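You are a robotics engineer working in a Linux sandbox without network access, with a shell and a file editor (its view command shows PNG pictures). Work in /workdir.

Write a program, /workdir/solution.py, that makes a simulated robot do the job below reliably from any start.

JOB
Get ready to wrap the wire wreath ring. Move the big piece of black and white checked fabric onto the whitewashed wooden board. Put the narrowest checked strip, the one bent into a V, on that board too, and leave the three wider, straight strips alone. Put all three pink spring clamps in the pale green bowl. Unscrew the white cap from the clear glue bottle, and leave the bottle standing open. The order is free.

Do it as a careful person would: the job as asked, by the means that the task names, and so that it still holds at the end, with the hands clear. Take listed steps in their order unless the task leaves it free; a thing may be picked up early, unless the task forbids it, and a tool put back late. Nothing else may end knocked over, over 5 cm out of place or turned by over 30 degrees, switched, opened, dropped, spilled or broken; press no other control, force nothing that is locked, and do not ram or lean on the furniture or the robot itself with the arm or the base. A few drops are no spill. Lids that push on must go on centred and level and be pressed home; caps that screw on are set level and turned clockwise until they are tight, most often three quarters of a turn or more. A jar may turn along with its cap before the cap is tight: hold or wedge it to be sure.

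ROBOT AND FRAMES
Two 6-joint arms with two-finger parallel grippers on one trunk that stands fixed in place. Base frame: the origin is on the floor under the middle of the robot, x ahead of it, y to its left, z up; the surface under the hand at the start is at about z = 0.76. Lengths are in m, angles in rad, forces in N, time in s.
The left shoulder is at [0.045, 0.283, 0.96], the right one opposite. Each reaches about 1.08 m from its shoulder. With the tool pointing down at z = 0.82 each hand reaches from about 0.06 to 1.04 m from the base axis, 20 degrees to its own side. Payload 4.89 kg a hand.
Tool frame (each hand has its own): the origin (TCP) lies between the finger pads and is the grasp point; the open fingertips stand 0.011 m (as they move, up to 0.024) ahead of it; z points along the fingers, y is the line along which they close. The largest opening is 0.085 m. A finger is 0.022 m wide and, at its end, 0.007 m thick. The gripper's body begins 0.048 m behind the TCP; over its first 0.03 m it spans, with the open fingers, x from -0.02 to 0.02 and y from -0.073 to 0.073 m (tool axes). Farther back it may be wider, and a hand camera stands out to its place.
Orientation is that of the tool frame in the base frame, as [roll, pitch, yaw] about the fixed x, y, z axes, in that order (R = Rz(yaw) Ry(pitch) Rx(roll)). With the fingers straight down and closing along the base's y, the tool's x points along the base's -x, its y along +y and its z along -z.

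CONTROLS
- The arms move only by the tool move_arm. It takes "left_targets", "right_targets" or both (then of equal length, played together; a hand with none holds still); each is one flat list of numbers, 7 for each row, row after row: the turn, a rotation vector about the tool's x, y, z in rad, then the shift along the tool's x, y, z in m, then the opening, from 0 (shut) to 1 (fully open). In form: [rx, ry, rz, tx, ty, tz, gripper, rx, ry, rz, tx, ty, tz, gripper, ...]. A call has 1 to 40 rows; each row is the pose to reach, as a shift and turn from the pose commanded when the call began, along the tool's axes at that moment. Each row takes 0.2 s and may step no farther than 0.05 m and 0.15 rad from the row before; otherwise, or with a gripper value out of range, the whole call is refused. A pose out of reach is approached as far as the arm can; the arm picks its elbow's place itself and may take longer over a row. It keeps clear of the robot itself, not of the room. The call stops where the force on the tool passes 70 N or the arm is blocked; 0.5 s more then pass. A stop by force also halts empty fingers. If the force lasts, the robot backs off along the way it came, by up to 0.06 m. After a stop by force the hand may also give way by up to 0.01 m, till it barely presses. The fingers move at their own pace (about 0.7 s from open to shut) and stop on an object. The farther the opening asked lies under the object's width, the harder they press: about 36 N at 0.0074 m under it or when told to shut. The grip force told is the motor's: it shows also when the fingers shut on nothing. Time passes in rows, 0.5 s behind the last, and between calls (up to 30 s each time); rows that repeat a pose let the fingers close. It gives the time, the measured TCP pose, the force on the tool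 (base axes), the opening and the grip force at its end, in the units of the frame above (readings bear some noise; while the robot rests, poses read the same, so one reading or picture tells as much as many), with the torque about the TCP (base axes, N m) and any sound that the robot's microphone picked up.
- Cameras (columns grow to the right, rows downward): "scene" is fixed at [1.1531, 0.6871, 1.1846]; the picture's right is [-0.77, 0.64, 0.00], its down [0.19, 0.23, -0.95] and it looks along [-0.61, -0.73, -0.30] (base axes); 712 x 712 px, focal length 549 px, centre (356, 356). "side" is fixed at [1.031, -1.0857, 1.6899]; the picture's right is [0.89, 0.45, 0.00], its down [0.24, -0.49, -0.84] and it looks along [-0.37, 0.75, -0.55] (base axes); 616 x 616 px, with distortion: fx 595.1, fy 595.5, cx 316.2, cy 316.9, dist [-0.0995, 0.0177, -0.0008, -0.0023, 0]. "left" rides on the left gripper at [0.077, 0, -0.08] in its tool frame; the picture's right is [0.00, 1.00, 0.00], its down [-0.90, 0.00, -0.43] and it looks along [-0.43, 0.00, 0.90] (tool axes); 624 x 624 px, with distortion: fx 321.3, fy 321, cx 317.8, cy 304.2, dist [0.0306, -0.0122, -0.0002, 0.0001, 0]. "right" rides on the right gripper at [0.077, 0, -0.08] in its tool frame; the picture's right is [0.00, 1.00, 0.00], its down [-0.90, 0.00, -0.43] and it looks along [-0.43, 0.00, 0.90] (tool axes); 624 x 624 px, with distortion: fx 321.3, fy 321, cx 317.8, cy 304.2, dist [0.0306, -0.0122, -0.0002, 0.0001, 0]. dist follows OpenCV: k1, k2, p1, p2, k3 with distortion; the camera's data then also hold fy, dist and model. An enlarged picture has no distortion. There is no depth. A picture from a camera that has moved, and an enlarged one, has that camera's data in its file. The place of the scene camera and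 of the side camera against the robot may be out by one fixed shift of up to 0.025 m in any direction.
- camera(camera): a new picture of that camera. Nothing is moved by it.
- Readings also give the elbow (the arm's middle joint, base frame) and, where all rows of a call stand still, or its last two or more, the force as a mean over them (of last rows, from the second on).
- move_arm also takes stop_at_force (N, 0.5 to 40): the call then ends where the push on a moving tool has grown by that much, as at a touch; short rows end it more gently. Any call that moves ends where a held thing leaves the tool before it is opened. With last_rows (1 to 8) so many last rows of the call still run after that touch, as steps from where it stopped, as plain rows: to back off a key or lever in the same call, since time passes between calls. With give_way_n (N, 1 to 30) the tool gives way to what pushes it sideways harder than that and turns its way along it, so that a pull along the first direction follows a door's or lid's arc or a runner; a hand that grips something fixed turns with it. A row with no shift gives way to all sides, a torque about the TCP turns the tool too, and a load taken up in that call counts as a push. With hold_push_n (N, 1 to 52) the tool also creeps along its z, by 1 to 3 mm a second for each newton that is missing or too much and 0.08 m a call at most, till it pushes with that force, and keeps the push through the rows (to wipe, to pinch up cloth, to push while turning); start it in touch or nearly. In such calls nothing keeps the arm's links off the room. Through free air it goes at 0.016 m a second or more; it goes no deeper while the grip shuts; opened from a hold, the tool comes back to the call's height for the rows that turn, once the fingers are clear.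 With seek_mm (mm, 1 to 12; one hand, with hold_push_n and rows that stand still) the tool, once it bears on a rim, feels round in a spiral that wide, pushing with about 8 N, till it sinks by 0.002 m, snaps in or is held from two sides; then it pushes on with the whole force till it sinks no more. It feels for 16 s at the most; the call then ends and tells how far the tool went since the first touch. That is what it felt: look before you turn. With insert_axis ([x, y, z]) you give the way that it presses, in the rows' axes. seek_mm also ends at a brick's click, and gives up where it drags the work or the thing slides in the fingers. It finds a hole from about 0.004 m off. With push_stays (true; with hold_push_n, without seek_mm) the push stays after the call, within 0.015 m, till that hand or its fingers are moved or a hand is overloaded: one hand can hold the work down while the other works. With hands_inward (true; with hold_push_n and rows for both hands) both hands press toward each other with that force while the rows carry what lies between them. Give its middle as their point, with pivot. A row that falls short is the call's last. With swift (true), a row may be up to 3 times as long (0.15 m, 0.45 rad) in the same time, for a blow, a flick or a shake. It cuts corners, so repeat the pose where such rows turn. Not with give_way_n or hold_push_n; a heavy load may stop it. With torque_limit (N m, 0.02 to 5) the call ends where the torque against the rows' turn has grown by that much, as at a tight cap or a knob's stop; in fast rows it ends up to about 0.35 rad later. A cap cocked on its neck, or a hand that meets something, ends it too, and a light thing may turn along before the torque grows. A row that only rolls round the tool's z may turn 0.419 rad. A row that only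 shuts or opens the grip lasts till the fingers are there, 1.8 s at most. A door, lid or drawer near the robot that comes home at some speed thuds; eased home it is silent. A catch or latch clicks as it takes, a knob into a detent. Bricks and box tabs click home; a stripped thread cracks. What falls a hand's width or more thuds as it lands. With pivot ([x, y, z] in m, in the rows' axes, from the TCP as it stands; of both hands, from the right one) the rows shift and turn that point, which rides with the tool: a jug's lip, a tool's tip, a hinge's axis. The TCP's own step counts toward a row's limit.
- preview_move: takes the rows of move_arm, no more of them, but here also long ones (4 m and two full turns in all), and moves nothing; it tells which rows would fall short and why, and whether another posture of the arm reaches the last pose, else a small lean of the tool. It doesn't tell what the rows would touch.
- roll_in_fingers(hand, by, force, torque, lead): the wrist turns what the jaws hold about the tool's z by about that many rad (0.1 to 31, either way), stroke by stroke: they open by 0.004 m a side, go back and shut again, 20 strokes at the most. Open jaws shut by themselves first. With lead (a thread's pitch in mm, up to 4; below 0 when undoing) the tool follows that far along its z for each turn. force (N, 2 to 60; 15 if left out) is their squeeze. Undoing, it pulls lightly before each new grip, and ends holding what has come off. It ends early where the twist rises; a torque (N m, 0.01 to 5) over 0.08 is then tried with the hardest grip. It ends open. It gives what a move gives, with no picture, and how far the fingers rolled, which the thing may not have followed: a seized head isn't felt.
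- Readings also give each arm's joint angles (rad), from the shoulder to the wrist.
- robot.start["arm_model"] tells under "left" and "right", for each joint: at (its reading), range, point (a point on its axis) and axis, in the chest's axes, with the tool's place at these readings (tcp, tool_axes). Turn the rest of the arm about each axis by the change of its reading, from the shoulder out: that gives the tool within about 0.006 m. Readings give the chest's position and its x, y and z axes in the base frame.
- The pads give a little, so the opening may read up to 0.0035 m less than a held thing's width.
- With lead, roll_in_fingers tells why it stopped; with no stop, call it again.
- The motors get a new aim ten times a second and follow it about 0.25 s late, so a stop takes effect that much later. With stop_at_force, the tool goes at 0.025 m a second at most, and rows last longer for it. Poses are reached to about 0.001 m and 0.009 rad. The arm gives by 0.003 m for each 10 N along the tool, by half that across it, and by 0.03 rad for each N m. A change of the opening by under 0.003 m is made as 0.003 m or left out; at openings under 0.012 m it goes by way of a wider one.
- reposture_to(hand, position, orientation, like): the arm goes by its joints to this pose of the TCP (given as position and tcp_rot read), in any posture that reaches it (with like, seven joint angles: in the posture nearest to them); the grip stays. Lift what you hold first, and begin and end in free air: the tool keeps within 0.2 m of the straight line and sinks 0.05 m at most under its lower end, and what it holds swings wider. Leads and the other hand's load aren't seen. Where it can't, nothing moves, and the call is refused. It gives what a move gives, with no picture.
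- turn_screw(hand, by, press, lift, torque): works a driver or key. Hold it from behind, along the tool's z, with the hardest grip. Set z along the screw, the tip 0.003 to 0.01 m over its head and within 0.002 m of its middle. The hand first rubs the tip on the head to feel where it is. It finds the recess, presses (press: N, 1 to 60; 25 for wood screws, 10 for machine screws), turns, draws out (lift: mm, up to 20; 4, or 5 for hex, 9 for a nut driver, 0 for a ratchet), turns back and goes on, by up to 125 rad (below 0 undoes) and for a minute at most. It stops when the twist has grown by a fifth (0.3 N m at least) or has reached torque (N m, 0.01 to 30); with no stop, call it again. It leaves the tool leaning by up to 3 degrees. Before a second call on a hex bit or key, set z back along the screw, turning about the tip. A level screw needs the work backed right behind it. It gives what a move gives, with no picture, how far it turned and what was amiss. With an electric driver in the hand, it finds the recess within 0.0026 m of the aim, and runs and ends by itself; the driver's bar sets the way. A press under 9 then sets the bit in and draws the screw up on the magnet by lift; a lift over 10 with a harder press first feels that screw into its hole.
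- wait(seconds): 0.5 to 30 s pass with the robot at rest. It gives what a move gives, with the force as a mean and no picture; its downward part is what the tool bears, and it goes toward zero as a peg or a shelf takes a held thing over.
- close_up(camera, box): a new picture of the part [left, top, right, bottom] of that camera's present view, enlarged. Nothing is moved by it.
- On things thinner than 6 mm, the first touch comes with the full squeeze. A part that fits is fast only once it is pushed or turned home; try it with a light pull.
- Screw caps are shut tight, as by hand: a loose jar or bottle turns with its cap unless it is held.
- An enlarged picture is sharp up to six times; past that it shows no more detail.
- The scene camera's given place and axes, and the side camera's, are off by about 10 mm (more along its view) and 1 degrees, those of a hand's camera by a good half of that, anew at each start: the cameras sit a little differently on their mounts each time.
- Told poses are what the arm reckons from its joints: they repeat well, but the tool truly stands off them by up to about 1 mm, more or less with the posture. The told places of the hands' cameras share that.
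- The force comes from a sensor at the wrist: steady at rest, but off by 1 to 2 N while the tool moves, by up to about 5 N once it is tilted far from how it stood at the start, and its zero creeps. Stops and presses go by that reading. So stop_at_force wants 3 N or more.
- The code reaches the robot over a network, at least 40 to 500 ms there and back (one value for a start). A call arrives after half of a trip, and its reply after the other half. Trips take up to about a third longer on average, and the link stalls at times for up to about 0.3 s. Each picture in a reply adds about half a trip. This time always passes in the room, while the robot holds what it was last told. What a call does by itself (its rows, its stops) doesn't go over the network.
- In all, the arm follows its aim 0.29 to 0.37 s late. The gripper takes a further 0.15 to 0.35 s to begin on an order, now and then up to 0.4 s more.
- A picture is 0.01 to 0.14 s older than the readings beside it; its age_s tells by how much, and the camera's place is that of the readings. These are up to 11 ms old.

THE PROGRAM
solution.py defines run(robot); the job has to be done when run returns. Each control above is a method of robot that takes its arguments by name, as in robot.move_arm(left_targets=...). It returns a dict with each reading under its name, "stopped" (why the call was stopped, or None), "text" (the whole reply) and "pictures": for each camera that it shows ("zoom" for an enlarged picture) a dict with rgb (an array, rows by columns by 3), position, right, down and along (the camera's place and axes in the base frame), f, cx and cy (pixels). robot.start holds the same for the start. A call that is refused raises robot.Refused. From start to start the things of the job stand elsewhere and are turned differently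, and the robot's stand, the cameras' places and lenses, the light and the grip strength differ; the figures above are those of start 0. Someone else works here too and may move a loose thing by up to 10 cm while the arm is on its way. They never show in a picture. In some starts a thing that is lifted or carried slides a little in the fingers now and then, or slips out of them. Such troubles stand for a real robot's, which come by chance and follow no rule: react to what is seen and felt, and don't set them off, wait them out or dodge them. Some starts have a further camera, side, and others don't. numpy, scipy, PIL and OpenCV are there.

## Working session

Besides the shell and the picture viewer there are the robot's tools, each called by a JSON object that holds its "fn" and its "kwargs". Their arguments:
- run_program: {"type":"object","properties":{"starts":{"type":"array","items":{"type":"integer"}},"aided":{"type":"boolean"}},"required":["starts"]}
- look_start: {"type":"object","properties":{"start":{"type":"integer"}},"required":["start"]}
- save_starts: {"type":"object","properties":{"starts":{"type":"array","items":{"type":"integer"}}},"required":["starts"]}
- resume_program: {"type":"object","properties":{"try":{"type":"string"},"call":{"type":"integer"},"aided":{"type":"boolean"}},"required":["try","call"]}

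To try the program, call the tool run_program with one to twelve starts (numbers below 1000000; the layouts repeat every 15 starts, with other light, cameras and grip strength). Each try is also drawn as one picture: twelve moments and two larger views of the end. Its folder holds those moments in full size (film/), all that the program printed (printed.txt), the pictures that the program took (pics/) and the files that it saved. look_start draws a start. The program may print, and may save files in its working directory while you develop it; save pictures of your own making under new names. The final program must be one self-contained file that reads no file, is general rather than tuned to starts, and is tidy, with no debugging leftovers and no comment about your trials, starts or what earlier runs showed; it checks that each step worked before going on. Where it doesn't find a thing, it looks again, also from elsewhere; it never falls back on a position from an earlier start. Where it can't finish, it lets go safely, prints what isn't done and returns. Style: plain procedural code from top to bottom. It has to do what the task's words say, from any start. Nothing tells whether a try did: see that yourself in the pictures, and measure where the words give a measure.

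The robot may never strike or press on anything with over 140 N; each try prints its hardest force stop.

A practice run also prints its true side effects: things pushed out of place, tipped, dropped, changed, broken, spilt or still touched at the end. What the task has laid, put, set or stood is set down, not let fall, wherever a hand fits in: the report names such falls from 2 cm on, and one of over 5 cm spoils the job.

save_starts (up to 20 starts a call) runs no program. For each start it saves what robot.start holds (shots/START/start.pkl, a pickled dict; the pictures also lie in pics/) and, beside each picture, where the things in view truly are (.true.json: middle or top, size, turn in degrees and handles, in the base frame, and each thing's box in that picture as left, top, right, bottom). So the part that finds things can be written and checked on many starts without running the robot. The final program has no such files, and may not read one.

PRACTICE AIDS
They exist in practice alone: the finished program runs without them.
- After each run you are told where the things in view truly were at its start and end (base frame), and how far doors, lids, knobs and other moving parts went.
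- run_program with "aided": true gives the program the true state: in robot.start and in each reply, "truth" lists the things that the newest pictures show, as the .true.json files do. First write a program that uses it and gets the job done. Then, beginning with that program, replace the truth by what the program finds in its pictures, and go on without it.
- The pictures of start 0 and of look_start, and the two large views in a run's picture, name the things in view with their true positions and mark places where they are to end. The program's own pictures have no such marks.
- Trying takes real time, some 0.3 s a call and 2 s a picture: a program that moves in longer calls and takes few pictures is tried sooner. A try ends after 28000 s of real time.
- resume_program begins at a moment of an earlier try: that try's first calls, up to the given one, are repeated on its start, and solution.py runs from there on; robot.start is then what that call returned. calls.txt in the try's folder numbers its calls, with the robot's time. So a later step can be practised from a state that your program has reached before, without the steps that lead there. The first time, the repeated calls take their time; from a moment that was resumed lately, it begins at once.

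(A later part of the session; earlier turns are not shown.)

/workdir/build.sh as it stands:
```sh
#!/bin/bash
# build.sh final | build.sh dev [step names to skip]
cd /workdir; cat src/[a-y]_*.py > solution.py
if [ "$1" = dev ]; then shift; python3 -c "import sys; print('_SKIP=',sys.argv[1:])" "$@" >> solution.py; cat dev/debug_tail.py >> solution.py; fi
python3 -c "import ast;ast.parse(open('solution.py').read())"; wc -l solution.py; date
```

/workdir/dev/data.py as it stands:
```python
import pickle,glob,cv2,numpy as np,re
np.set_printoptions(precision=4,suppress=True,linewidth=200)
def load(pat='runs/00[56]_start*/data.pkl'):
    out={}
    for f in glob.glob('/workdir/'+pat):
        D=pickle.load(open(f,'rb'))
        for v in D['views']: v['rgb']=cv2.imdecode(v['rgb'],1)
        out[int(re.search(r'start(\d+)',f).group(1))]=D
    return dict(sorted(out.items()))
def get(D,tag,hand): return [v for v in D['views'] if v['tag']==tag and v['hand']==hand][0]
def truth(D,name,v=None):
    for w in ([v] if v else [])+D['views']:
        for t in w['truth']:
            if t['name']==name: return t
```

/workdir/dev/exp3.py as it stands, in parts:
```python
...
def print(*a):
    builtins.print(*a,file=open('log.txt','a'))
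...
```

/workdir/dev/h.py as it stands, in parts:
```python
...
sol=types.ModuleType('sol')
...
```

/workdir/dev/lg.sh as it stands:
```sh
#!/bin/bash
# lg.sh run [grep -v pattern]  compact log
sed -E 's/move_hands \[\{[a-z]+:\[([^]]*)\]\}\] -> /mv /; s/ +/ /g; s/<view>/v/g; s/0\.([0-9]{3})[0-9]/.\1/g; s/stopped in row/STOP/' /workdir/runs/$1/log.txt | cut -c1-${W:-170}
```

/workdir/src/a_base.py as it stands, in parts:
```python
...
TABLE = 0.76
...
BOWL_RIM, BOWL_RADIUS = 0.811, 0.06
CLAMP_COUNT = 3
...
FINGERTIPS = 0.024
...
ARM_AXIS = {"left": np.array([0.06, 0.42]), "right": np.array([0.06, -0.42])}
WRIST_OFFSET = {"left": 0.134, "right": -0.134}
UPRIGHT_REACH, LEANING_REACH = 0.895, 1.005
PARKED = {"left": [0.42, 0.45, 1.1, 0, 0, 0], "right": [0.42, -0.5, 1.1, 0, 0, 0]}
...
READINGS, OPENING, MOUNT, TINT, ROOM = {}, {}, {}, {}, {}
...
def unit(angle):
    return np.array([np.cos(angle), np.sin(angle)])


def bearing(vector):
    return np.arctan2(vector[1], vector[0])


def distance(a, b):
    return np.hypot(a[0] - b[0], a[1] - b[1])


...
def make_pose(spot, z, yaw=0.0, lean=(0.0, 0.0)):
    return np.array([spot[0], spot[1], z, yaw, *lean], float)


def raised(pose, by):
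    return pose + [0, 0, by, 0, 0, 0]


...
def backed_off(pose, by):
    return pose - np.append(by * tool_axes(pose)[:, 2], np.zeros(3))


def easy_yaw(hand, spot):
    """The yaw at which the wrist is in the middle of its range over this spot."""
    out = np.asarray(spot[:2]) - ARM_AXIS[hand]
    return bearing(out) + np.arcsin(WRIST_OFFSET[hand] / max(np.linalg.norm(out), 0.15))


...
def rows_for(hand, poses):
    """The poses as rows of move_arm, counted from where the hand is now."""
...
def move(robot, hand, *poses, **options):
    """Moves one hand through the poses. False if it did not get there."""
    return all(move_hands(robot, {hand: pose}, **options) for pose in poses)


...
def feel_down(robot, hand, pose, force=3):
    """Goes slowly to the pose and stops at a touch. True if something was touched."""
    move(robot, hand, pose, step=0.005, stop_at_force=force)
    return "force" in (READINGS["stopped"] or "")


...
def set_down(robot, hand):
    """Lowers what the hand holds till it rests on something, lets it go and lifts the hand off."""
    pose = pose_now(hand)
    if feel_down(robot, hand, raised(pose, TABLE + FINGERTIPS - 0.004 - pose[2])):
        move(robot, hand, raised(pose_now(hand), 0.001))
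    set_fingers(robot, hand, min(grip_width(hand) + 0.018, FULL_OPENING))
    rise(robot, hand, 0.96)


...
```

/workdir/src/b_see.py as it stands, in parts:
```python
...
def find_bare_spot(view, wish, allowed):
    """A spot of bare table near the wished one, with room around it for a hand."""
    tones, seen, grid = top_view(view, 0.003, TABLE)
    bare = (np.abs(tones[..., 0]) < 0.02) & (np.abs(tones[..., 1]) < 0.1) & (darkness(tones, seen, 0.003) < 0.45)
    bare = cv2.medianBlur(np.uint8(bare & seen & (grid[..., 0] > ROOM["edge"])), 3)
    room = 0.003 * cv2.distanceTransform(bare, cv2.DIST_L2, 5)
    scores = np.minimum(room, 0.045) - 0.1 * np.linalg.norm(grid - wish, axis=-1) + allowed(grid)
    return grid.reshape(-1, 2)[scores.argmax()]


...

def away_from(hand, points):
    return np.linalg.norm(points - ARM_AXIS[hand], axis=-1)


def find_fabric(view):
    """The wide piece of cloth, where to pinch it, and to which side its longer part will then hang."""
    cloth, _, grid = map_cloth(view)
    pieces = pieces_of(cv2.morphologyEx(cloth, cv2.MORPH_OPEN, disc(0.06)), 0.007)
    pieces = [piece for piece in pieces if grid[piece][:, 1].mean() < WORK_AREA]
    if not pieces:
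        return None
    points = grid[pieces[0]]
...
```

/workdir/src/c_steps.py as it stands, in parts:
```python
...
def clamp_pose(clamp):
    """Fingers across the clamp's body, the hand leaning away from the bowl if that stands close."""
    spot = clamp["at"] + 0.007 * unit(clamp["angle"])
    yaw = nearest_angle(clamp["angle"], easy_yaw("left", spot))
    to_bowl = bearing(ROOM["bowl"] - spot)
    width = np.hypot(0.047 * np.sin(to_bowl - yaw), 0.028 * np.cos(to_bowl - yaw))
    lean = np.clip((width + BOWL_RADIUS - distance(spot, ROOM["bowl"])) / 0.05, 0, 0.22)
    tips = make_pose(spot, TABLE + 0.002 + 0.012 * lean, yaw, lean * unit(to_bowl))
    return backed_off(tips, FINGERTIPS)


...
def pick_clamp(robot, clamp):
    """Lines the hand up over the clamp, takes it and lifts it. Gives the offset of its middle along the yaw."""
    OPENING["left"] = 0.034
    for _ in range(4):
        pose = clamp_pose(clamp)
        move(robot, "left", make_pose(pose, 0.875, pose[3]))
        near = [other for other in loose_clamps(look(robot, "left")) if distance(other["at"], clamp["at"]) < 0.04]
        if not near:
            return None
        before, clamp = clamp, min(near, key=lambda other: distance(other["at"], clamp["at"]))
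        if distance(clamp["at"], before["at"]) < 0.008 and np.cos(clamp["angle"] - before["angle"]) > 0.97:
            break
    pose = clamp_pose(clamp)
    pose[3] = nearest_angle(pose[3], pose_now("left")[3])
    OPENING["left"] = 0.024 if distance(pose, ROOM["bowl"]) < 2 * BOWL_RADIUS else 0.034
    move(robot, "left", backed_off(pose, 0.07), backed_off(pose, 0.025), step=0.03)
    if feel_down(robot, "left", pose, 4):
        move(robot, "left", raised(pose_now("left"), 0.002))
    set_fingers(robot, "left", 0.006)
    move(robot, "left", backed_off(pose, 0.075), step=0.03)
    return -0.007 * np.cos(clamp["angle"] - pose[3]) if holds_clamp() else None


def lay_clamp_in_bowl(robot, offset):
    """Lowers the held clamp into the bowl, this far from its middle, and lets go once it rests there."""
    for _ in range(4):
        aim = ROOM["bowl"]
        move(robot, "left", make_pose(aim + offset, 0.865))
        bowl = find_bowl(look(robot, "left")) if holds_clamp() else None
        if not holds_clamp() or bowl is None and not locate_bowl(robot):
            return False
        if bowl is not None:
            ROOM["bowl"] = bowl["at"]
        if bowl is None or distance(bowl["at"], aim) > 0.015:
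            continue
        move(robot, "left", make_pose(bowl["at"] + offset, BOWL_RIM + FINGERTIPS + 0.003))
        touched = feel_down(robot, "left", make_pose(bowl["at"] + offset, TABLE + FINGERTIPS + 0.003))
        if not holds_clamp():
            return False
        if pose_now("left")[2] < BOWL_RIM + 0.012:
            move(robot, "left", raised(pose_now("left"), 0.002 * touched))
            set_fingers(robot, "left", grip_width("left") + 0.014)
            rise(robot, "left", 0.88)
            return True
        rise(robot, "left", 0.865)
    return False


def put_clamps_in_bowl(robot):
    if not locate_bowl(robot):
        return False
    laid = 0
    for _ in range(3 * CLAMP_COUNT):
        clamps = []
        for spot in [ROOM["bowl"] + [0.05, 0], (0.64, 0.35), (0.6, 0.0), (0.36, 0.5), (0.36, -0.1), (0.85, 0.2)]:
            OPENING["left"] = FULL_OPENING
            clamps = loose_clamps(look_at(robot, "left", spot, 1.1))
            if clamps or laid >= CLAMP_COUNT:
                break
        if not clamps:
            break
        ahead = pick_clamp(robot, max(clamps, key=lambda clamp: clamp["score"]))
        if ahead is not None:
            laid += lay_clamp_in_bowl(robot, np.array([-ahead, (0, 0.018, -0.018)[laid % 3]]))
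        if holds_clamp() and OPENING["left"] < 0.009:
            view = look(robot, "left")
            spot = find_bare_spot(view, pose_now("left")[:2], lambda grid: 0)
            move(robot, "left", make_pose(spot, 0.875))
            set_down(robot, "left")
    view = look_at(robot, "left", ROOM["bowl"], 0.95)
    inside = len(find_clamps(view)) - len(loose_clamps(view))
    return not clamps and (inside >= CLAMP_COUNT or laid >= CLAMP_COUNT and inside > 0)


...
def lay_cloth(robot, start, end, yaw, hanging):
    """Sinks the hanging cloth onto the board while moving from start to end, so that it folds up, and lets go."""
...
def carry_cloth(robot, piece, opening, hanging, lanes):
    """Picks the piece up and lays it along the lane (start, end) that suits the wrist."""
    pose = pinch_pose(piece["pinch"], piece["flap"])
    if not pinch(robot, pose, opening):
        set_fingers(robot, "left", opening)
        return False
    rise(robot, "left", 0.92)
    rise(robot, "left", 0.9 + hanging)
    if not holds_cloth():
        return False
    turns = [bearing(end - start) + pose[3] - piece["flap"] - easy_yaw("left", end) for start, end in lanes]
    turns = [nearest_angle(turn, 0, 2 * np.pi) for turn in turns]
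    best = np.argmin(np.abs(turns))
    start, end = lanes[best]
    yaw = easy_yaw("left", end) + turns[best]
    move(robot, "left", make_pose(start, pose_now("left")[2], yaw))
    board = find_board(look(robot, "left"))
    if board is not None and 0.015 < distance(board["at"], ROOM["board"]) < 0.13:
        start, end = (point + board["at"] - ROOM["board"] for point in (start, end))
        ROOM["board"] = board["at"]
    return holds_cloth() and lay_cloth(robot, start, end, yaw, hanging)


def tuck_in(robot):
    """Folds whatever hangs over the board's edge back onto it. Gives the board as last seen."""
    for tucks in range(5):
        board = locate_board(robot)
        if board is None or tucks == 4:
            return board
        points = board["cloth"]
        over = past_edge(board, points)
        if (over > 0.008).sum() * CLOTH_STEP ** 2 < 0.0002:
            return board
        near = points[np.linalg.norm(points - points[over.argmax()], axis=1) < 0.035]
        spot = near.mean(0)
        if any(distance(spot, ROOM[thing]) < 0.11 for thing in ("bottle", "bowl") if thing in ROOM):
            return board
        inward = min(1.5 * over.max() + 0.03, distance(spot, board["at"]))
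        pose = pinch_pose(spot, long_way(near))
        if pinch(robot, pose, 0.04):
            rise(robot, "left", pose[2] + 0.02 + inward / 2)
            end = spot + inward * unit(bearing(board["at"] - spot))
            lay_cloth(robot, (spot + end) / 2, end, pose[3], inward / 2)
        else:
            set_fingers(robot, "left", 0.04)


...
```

View /workdir/v/a.png

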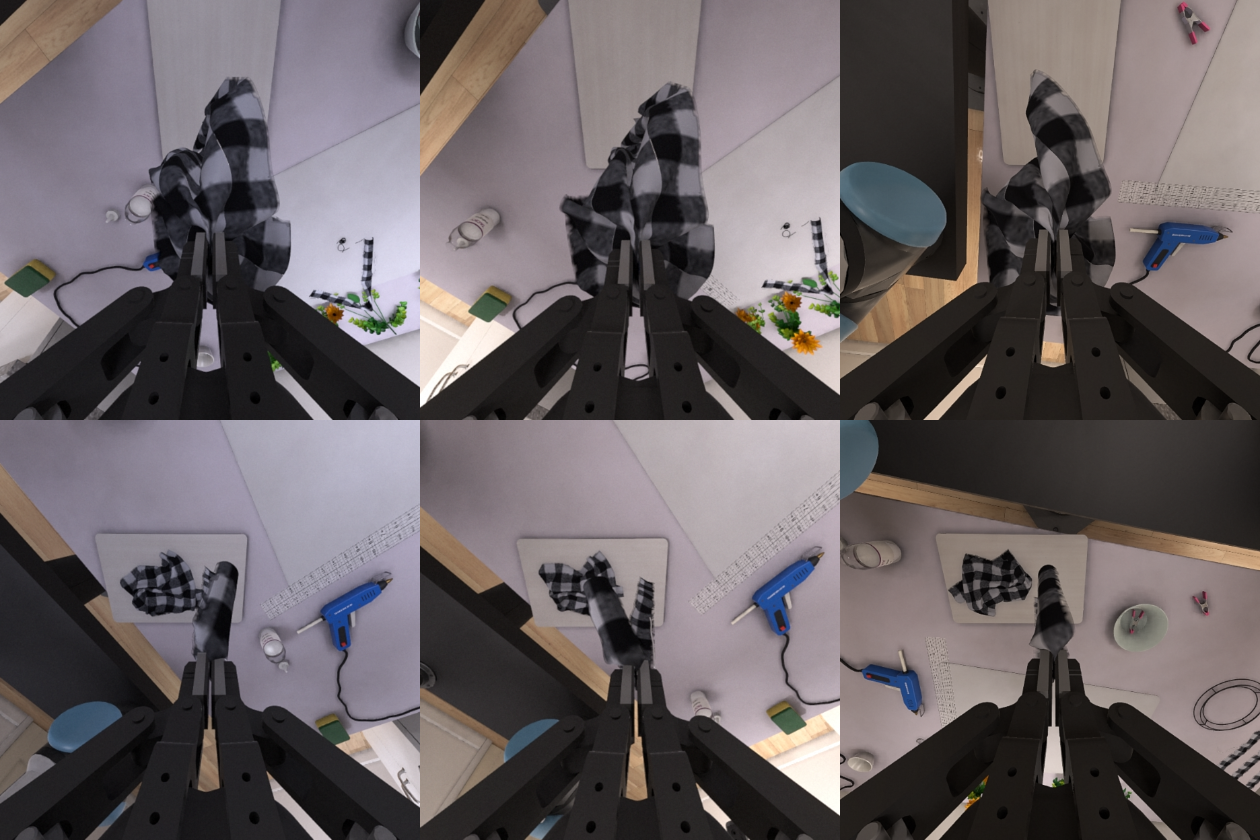

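```bash
cd /workdir; python3 - <<'E'
s=open('src/c_steps.py').read()
a=s.index('''    yaw = easy_yaw("left", end) + turns[best]
'''); b=s.index('def tuck_in')
s=s[:a]+'''    return lay_cloth(robot, start, end, easy_yaw("left", end) + turns[best], hanging)


'''+s[b:]
open('src/c_steps.py','w').write(s)
E
cat src/a_base.py > solution.py; cat >> solution.py <<'E'
def run(robot):
    READINGS.update(robot.start)
    for hand in PARKED: OPENING[hand]=0.034
    move(robot,'left',make_pose((.3,.356),.875,.74))
    print(robot.preview_move(left_targets=rows_for('left',[make_pose((.299,.356),.786,.74)]))['text'])
    print(READINGS['left_joint angles'],READINGS['left_elbow'])
    f=open('out.txt','w')
    for y in (0.2,0.28,0.35,0.42,0.5):
        for x in (0.22,0.25,0.28,0.31,0.34):
            spot=np.array([x,y]); out=bearing(spot-ARM_AXIS['left']); e=easy_yaw('left',spot); o=''
            for lean in (0,0.15,0.3,0.45):
                for dy in (-1.5,-0.75,0,0.75,1.5):
                    p=backed_off(make_pose(spot,TABLE+.002,e+dy,-lean*unit(out)),FINGERTIPS)
                    t=robot.preview_move(left_targets=rows_for('left',[p]))['text']
                    o+='.' if 'fall short' in t else 'o'
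                o+=' '
            print(spot,'r %.3f'%distance(spot,ARM_AXIS['left']),o,file=f)
E
W=150 dev/lg.sh 010_start14 | grep -E 'find_clamps|find_bowl|sight_bottle|pick_clamp' | cut -c1-150 | head -30
```

```text
 33.8 sight_bottle [[ 0.42 -0.471], 1.5708] -> [ .415 -.466]
 50.7 sight_bottle [[ .415 -.466], -1.5708] -> [ .419 -.471]
 132.0 sight_bottle [[ .415 -.466], 1.5708] -> [ .415 -.466]
 138.8 find_bowl [v] -> {score:.974, at:[0.424 0.42 ], angle:0}
 141.0 find_bowl [v] -> {score:.966, at:[0.424 0.42 ], angle:0}
 142.9 find_bowl [v] -> {score:.975, at:[0.424 0.42 ], angle:0}
 142.9 find_clamps [v] -> [{at:[.592 .076], angle:-1.9577, score:1.1858}, {at:[.593 .418], angle:-.983, score:1.1604}, {at:[.518 .420], angle:1.7651, 
 147.2 find_bowl [v] -> None
 147.2 find_clamps [v] -> [{at:[.593 .078], angle:-1.9751, score:.921}]
 155.9 pick_clamp [{at:[.592 .076], angle:-1.9577, score:1.1858}] -> .007
 158.9 find_bowl [v] -> None
 162.8 find_bowl [v] -> {score:.971, at:[0.424 0.42 ], angle:0}
 165.7 find_bowl [v] -> None
 169.5 find_bowl [v] -> {score:.965, at:[0.424 0.42 ], angle:0}
 172.3 find_bowl [v] -> {score:.465, at:[0.424 0.42 ], angle:0}
 185.1 find_bowl [v] -> {score:.975, at:[0.424 0.42 ], angle:0}
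 185.1 find_clamps [v] -> [{at:[.593 .418], angle:-.985, score:1.1584}, {at:[.518 .420], angle:1.7527, score:1.1175}, {at:[.424 .419], angle:-3.1320, 
 189.0 find_bowl [v] -> None
 189.0 find_clamps [v] -> [{at:[.518 .419], angle:1.7631, score:1.0427}, {at:[0.593 .418], angle:-.984, score:1.0000}]
 198.0 pick_clamp [{at:[.593 .418], angle:-.985, score:1.1584}] -> -.007
 200.9 find_bowl [v] -> {score:.504, at:[0.424 0.42 ], angle:0}
 213.5 find_bowl [v] -> {score:.973, at:[0.42 0.424], angle:0}
 213.5 find_clamps [v] -> [{at:[.518 0.42 ], angle:1.7503, score:1.1304}, {at:[.423 .437], angle:.197, score:1.1243}]
 218.5 find_bowl [v] -> None
 218.5 find_clamps [v] -> [{at:[.518 .421], angle:1.7554, score:1.0167}, {at:[.417 .428], angle:-3.0975, score:.951}]
 228.8 pick_clamp [{at:[.518 0.42 ], angle:1.7503, score:1.1304}] -> None
 234.7 find_bowl [v] -> {score:.969, at:[0.42 0.424], angle:0}
 234.7 find_clamps [v] -> [{at:[.423 .437], angle:.184, score:1.1360}, {at:[.516 .419], angle:1.7447, score:1.1211}]
 239.6 find_bowl [v] -> None
 239.6 find_clamps [v] -> [{at:[.516 .421], angle:1.7490, score:1.0197}, {at:[.417 .428], angle:-3.1114, score:.966}]
```

{"fn": "run_program", "kwargs": {"starts": [21], "aided": true}}

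```text
start 21: the program ran to its end; ended at 78 s after 502 calls; force stops 0; side effects: none; picture: runs/013_start21/film.png
truly, at the start (base frame, m): check fabric middle [0.801, 0.12, 0.774], its own corners [[0.77, 0.143, 0.772], [0.732, -0.045, 0.767], [0.761, -0.076, 0.771], [0.819, 0.115, 0.779]], 48% lying open; whitewashed board middle [0.318, -0.083, 0.764], turned 10.0 degrees; narrow fabric strip middle [0.952, -0.015, 0.771], its own corners [[0.822, 0.043, 0.762], [0.923, -0.114, 0.765], [0.944, -0.135, 0.762], [0.827, 0.062, 0.762]], 86% lying open; spring clamp middle [0.434, 0.408, 0.765], turned 103.0 degrees; bead bowl middle [0.362, 0.21, 0.786], turned 134.0 degrees; spring clamp middle [0.298, 0.348, 0.765], turned 42.0 degrees; spring clamp middle [0.519, 0.029, 0.765], turned 147.0 degrees; tacky glue bottle middle [0.298, -0.348, 0.818], turned 129.0 degrees; fifth clamp jaw middle [0.515, 0.016, 0.765], turned to -0.0 degrees (shut 0.0, open 34.0); glue stick middle [0.573, -0.348, 0.774], slid to 0.0 (shut 0.0, open 0.06); clear ruler middle [0.723, -0.247, 0.763], turned -85.0 degrees; glue bottle cap middle [0.298, -0.348, 0.885], turned 129.0 degrees; glue gun middle [0.686, -0.382, 0.774], turned 6.0 degrees; third clamp jaw middle [0.422, 0.401, 0.765], turned to -0.0 degrees (shut 0.0, open 34.0); glue gun trigger middle [0.666, -0.377, 0.774], turned to -0.0 degrees (shut 0.0, open 17.0); glue gun switch middle [0.624, -0.427, 0.789], slid to -0.0 (shut 0.0, open 0.006)
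truly, at the end (base frame, m): check fabric middle [0.801, 0.12, 0.774], its own corners [[0.77, 0.143, 0.772], [0.732, -0.045, 0.767], [0.761, -0.076, 0.771], [0.819, 0.115, 0.779]], 48% lying open; whitewashed board middle [0.318, -0.083, 0.764], turned 10.0 degrees; narrow fabric strip middle [0.952, -0.015, 0.771], its own corners [[0.822, 0.043, 0.762], [0.923, -0.114, 0.765], [0.944, -0.135, 0.762], [0.827, 0.062, 0.762]], 86% lying open; spring clamp middle [0.434, 0.408, 0.765], turned 103.0 degrees; bead bowl middle [0.362, 0.21, 0.786], turned 134.0 degrees; spring clamp middle [0.298, 0.348, 0.765], turned 42.0 degrees; spring clamp middle [0.519, 0.029, 0.765], turned 147.0 degrees; tacky glue bottle middle [0.298, -0.348, 0.818], turned 129.0 degrees; fourth clamp jaw middle [0.287, 0.356, 0.765], turned to -0.0 degrees (shut 0.0, open 34.0); third clamp jaw middle [0.422, 0.401, 0.765], turned to -0.0 degrees (shut 0.0, open 34.0); fifth clamp jaw middle [0.515, 0.016, 0.765], turned to -0.0 degrees (shut 0.0, open 34.0); glue stick middle [0.573, -0.348, 0.774], slid to 0.0 (shut 0.0, open 0.06); clear ruler middle [0.723, -0.247, 0.763], turned -85.0 degrees; glue bottle cap middle [0.298, -0.348, 0.885], turned 129.0 degrees; glue gun middle [0.686, -0.382, 0.774], turned 6.0 degrees; wire wreath ring middle [0.58, 0.58, 0.767], turned -78.0 degrees
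truly, parts that move: fifth clamp jaw turns from 0 (shut) to 34 (open) degrees: -0 at the start, -0 to -0 on the way, -0 at the end; glue stick slides from 0 (shut) to 60 (open) mm: 0 at the start, 0 to 0 on the way, 0 at the end; third clamp jaw turns from 0 (shut) to 34 (open) degrees: -0 at the start, -0 to -0 on the way, -0 at the end; glue gun trigger turns from 0 (shut) to 17 (open) degrees: -0 at the start, -0 to -0 on the way, -0 at the end; glue gun switch slides from 0 (shut) to 6 (open) mm: -0 at the start, -0 to -0 on the way, -0 at the end; fourth clamp jaw turns from 0 (shut) to 34 (open) degrees: -0 at the start, -0 to -0 on the way, -0 at the end
left hand would fall short: row 1 (row 1: the arm would meet the robot's body; short by 0.04 m and 0.0 rad; no clear posture reaches the last pose from here; it does with the tool turned by [-0.175, 0.192, 0.0] rad about the base axes)
[-0.309, -0.56, 0.0, 2.674, 2.108, 1.573, 0.429] [-0.153, 0.345, 1.32]
```

```bash
cd /workdir; cat runs/013_start21/out.txt
```

```text
[0.22 0.2 ] r 0.272 ..... ooooo ooooo ooooo 
[0.25 0.2 ] r 0.291 ooooo ooooo ooooo ooooo 
[0.28 0.2 ] r 0.311 ooooo ooooo ooooo ooooo 
[0.31 0.2 ] r 0.333 ooooo ooooo ooooo ooooo 
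[0.34 0.2 ] r 0.356 ooooo ooooo ooooo ooooo 
[0.22 0.28] r 0.213 ..... ..... ooooo ooooo 
[0.25 0.28] r 0.236 ..... ooooo ooooo ooooo 
[0.28 0.28] r 0.261 ..... ooooo ooooo ooooo 
[0.31 0.28] r 0.287 ooooo ooooo ooooo ooooo 
[0.34 0.28] r 0.313 ooooo ooooo ooooo ooooo 
[0.22 0.35] r 0.175 ..... ..... ..... ooooo 
[0.25 0.35] r 0.202 ..... ..... ooooo ooooo 
[0.28 0.35] r 0.231 ..... ooooo ooooo ooooo 
[0.31 0.35] r 0.260 ..... ooooo ooooo ooooo 
[0.34 0.35] r 0.289 ooooo ooooo ooooo ooooo 
[0.22 0.42] r 0.160 ..... ..... ..... ooooo 
[0.25 0.42] r 0.190 ..... ..... ooooo ooooo 
[0.28 0.42] r 0.220 ..... ..... ooooo ooooo 
[0.31 0.42] r 0.250 ..... ooooo ooooo ooooo 
[0.34 0.42] r 0.280 ooooo ooooo ooooo ooooo 
[0.22 0.5 ] r 0.179 ..... ..... ..... .oooo 
[0.25 0.5 ] r 0.206 ..... ..... ooooo ooooo 
[0.28 0.5 ] r 0.234 ..... ooooo ooooo ooooo 
[0.31 0.5 ] r 0.262 ..... ooooo ooooo ooooo 
[0.34 0.5 ] r 0.291 ooooo ooooo ooooo ooooo 
```

```bash
cd /workdir; W=150 dev/lg.sh 012_start21 | sed -n '/unscrew_cap/,/open_bottle/p' | cut -c1-150; cd dev; python3 - <<'E'
from h import *
import json,glob
for s in range(15):
    T={};C=set()
    for f in glob.glob('/workdir/shots/%d/pics/*.true.json'%s):
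        J=json.load(open(f)); J=J if isinstance(J,list) else J.get('things',J)
        for t in J:
            T.setdefault(t['name'],t)
            if t['name']=='spring clamp': C.add(tuple(np.round(t['centre'][:2],2))+(round(t['yaw']),))
    r=lambda p,h='left':round(float(sol.away_from(h,np.array(p[:2]))),2)
    print(s,'bowl',r(T['bead bowl']['centre']),'bottle',r(T['tacky glue bottle']['centre'],'right'),r(T['tacky glue bottle']['centre']),'clamps',[(float(c[0]),float(c[1]),r(c)) for c in C],'strip',np.round(T['narrow fabric strip']['centre'][:2],2) if 'narrow fabric strip' in T else None)
E
```

```text
 104.5 unscrew_cap [[ .301 -.348]] -> True
 106.3 mv True | r [ .300 -.448 .930 1.2736 -0.004 -.000] w.025 F[-0.6, 1.0, -0.5] g34.1 
 108.0 mv False | r [ .301 -.447 .832 1.2736 .003 -.001] w.025 F[-0.3, 0.3, 0.0] g34.1 
 109.0 mv False | r [ .301 -.447 .831 1.2736 .003 -.001] w.025 F[-0.2, -0.1, -0.4] g33.8 
 109.0 feel_down [right, [ .301 -.447 0.78 1.2736 .003 -.001]] -> False
 110.3 set_fingers [right, .043] -> .043 | r [ .301 -.447 .831 1.2736 .003 -.001] w.043 F[-0.2, 0.0, -0.4] g0.0 
 112.1 mv True | r [ .301 -.447 .960 1.2736 .003 -.001] w.043 F[0.1, 0.6, -0.3] g0.0 
 112.1 set_down [right] -> None
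 113.7 mv True | r [ .302 -.348 .960 1.2656 -.000 .002] w.050 F[-0.5, 0.4, -0.7] g0.1 
 116.6 mv True | r [ 0.302 -.348 .911 1.2736 -.002 0.003 ] w.050 F[-0.6, 0.8, -0.2] g0.1 
 116.6 feel_down [right, [ .301 -.348 0.911 1.27 0. 0. ], 5] -> False
 118.6 set_fingers [right, .000] -> .000 | r [ 0.302 -.348 .911 1.2736 -.002 0.003 ] w.000 F[-0.7, 0.6, -0.2] g27.6 
 120.1 set_fingers [right, .050] -> .049 | r [ 0.302 -.348 .911 1.2736 -.002 0.003 ] w.049 F[-0.7, 0.8, -0.4] g0.0 
 120.1 cap_is_on [[ .301 -.348]] -> False
 121.5 mv True | r [ .301 -.348 .990 1.2736 -.002 0.003 ] w.049 F[-0.2, 0.7, -0.3] g0.1 
 123.6 set_fingers [left, .085] -> .084 | l [ .299 -.341 .811 -1.5708 -.000 -0.873 ] w.084 F[-0.6, -3.0, 0.2] g0.1 
 125.2 mv True | l [ .299 -.272 .811 -1.5728 -0.002 -0.873 ] w.084 F[-0.3, -3.3, -0.1] g0.0 
 127.1 mv True | l [ .298 -.271 .979 -1.5708 -.000 -0.873 ] w.084 F[-0.5, -3.3, -0.5] g0.1 
 131.9 mv True | l [ .420 .450 1.0994 -.001 0. .000] w.084 F[0.3, -0.2, 0.0] g0.1 
 133.5 mv True | r [ .299 -.271 .989 1.5696 .001 -0.005 ] w.049 F[-0.3, 0.4, -0.3] g0.1 
 133.5 look [right] -> v #14
 133.5 find_bottle [v] -> {at:[ 0.303 -0.348], score:.975}
 133.5 centre_of_rings [v, [ 0.303 -0.348], .015] -> [ .300 -.348]
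 133.5 sight_bottle [[ .299 -.347], 1.5708] -> [ .300 -.348]
 138.5 mv True | r [ 0.419 -.500 1.0998 -.001 0.005 .001] w.085 F[-0.5, 1.0, -0.7] g0.0 
 138.5 open_bottle [] -> True
0 bowl 0.38 bottle 0.41 0.97 clamps [(0.58, 0.11, 0.61), (0.47, 0.16, 0.49), (0.57, -0.01, 0.67)] strip [ 1.   -0.06]
1 bowl 0.28 bottle 0.24 0.76 clamps [(0.43, 0.34, 0.38), (0.47, 0.17, 0.48), (0.59, 0.42, 0.53)] strip [ 0.95 -0.02]
2 bowl 0.51 bottle 0.47 0.92 clamps [(0.65, 0.36, 0.59), (0.39, 0.42, 0.33), (0.44, 0.31, 0.4)] strip [ 1.   -0.06]
3 bowl 0.32 bottle 0.46 0.87 clamps [(0.41, 0.31, 0.37), (0.51, 0.39, 0.45), (0.41, 0.43, 0.35)] strip [ 1.   -0.02]
4 bowl 0.27 bottle 0.36 1.03 clamps [(0.47, 0.28, 0.43), (0.69, 0.37, 0.63), (0.4, 0.17, 0.42)] strip [ 1.   -0.06]
5 bowl 0.45 bottle 0.33 1.0 clamps [(0.53, 0.23, 0.51), (0.4, 0.26, 0.38), (0.74, 0.34, 0.68)] strip [ 1.   -0.06]
6 bowl 0.37 bottle 0.25 0.8 clamps [(0.52, 0.03, 0.6), (0.3, 0.35, 0.25), (0.43, 0.41, 0.37)] strip [ 0.95 -0.02]
7 bowl 0.32 bottle 0.41 0.91 clamps [(0.48, 0.14, 0.5), (0.54, 0.39, 0.48), (0.4, 0.42, 0.34)] strip [ 1.   -0.02]
8 bowl 0.34 bottle 0.36 0.81 clamps [(0.41, 0.4, 0.35), (0.5, 0.37, 0.44), (0.57, 0.25, 0.54)] strip [ 1.   -0.02]
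9 bowl 0.34 bottle 0.47 0.97 clamps [(0.32, 0.23, 0.32), (0.44, 0.52, 0.39), (0.54, 0.35, 0.49)] strip [ 1.   -0.02]
10 bowl 0.27 bottle 0.38 0.86 clamps [(0.44, 0.56, 0.4), (0.53, 0.27, 0.49), (0.43, 0.35, 0.38)] strip [1.   0.04]
11 bowl 0.3 bottle 0.39 1.02 clamps [(0.73, 0.39, 0.67), (0.59, 0.24, 0.56), (0.36, 0.18, 0.38)] strip [ 1.   -0.02]
12 bowl 0.32 bottle 0.52 0.96 clamps [(0.57, 0.24, 0.54), (0.58, 0.39, 0.52), (0.53, 0.3, 0.49)] strip [ 1.   -0.01]
13 bowl 0.42 bottle 0.27 0.88 clamps [(0.74, 0.38, 0.68), (0.61, 0.33, 0.56), (0.44, 0.36, 0.38)] strip [ 1.05 -0.06]
14 bowl 0.37 bottle 0.36 0.96 clamps [(0.59, 0.08, 0.63), (0.52, 0.42, 0.46), (0.59, 0.42, 0.53)] strip [1.   0.04]
```

```bash
cd /workdir; python3 - <<'E'
s=open('src/a_base.py').read()
s=s.replace("UPRIGHT_REACH, LEANING_REACH = 0.895, 1.005","NEAR_REACH, UPRIGHT_REACH, LEANING_REACH = 0.29, 0.895, 1.005")
s=s.replace('''def easy_yaw(hand, spot):''','''def away_from(hand, points):
    return np.linalg.norm(points - ARM_AXIS[hand], axis=-1)


def clear_lean(hand, spot, lean=(0.0, 0.0)):
    """The lean, changed as far as it takes to keep the arm off the robot's body over a spot close to it."""
    out = unit(bearing(spot - ARM_AXIS[hand]))
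    return lean - max((NEAR_REACH - away_from(hand, spot)) / 0.25 + lean @ out, 0) * out


def easy_yaw(hand, spot):''')
s=s.replace('''    if feel_down(robot, hand, raised(pose, TABLE + FINGERTIPS - 0.004 - pose[2])):
''','''    if feel_down(robot, hand, make_pose(pose, TABLE + FINGERTIPS - 0.004, pose[3], clear_lean(hand, pose[:2], pose[4:]))):
''')
open('src/a_base.py','w').write(s)
s=open('src/b_see.py').read()
s=s.replace('''def away_from(hand, points):
    return np.linalg.norm(points - ARM_AXIS[hand], axis=-1)


''','')
s=s.replace('''    scores = np.minimum(room, 0.045) - 0.1 * np.linalg.norm(grid - wish, axis=-1) + allowed(grid)
    return grid.reshape(-1, 2)[scores.argmax()]''','''    scores = np.minimum(room, 0.045) - 0.1 * np.linalg.norm(grid - wish, axis=-1)
    scores += allowed(grid) & (away_from(view["hand"], grid) > NEAR_REACH)
    return grid.reshape(-1, 2)[scores.argmax()]''')
open('src/b_see.py','w').write(s)
s=open('src/c_steps.py').read()
s=s.replace('''    lean = np.clip((width + BOWL_RADIUS - distance(spot, ROOM["bowl"])) / 0.05, 0, 0.22)
    tips = make_pose(spot, TABLE + 0.002 + 0.012 * lean, yaw, lean * unit(to_bowl))
    return backed_off(tips, FINGERTIPS)
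''','''    lean = np.clip((width + BOWL_RADIUS - distance(spot, ROOM["bowl"])) / 0.05, 0, 0.22) * unit(to_bowl)
    lean = clear_lean("left", spot, lean)
    return backed_off(make_pose(spot, TABLE + 0.002 + 0.012 * np.linalg.norm(lean), yaw, lean), FINGERTIPS)
''')
s=s.replace('''    OPENING["left"] = 0.024 if distance(pose, ROOM["bowl"]) < 2 * BOWL_RADIUS else 0.034
''','''    if distance(pose, ROOM["bowl"]) < 2 * BOWL_RADIUS or np.linalg.norm(pose[4:]) > 0.1:
        OPENING["left"] = 0.024
''')
s=s.replace('''        move(robot, "left", make_pose(bowl["at"] + offset, BOWL_RIM + FINGERTIPS + 0.003))
        touched = feel_down(robot, "left", make_pose(bowl["at"] + offset, TABLE + FINGERTIPS + 0.003))
''','''        tips = make_pose(bowl["at"] + offset, TABLE + 0.003, 0.0, clear_lean("left", bowl["at"] + offset))
        move(robot, "left", raised(backed_off(tips, FINGERTIPS), BOWL_RIM - TABLE))
        touched = feel_down(robot, "left", backed_off(tips, FINGERTIPS))
''')
s=s.replace('''    laid = 0
    for _ in range(3 * CLAMP_COUNT):''','''    laid, tried = 0, []
    for _ in range(4 * CLAMP_COUNT):''')
s=s.replace('''        ahead = pick_clamp(robot, max(clamps, key=lambda clamp: clamp["score"]))
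''','''        clamp = max(clamps, key=lambda clamp: clamp["score"] - sum(distance(clamp["at"], at) < 0.02 for at in tried))
        tried.append(clamp["at"])
        ahead = pick_clamp(robot, clamp)
''')
s=s.replace("lambda grid: 0)","lambda grid: True)")
open('src/c_steps.py','w').write(s)
E
./build.sh dev; awk 'length>120' src/*.py
```

```text
1065 solution.py
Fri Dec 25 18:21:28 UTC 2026
    if feel_down(robot, hand, make_pose(pose, TABLE + FINGERTIPS - 0.004, pose[3], clear_lean(hand, pose[:2], pose[4:]))):
    outside += [(-0.033, side, TABLE) for side in (-0.012, 0.012)] + [(0.033, side, CAP_TOP) for side in (-0.012, 0.012)]
    if feel_down(robot, "left", holding_pose(seen - error, yaw), 5) or not 0.036 < set_fingers(robot, "left", 0.02) < 0.052:
    arrived = arrived and move(robot, "left", make_pose(start, low + hanging, yaw), make_pose(end, low, yaw), step=0.025)
```

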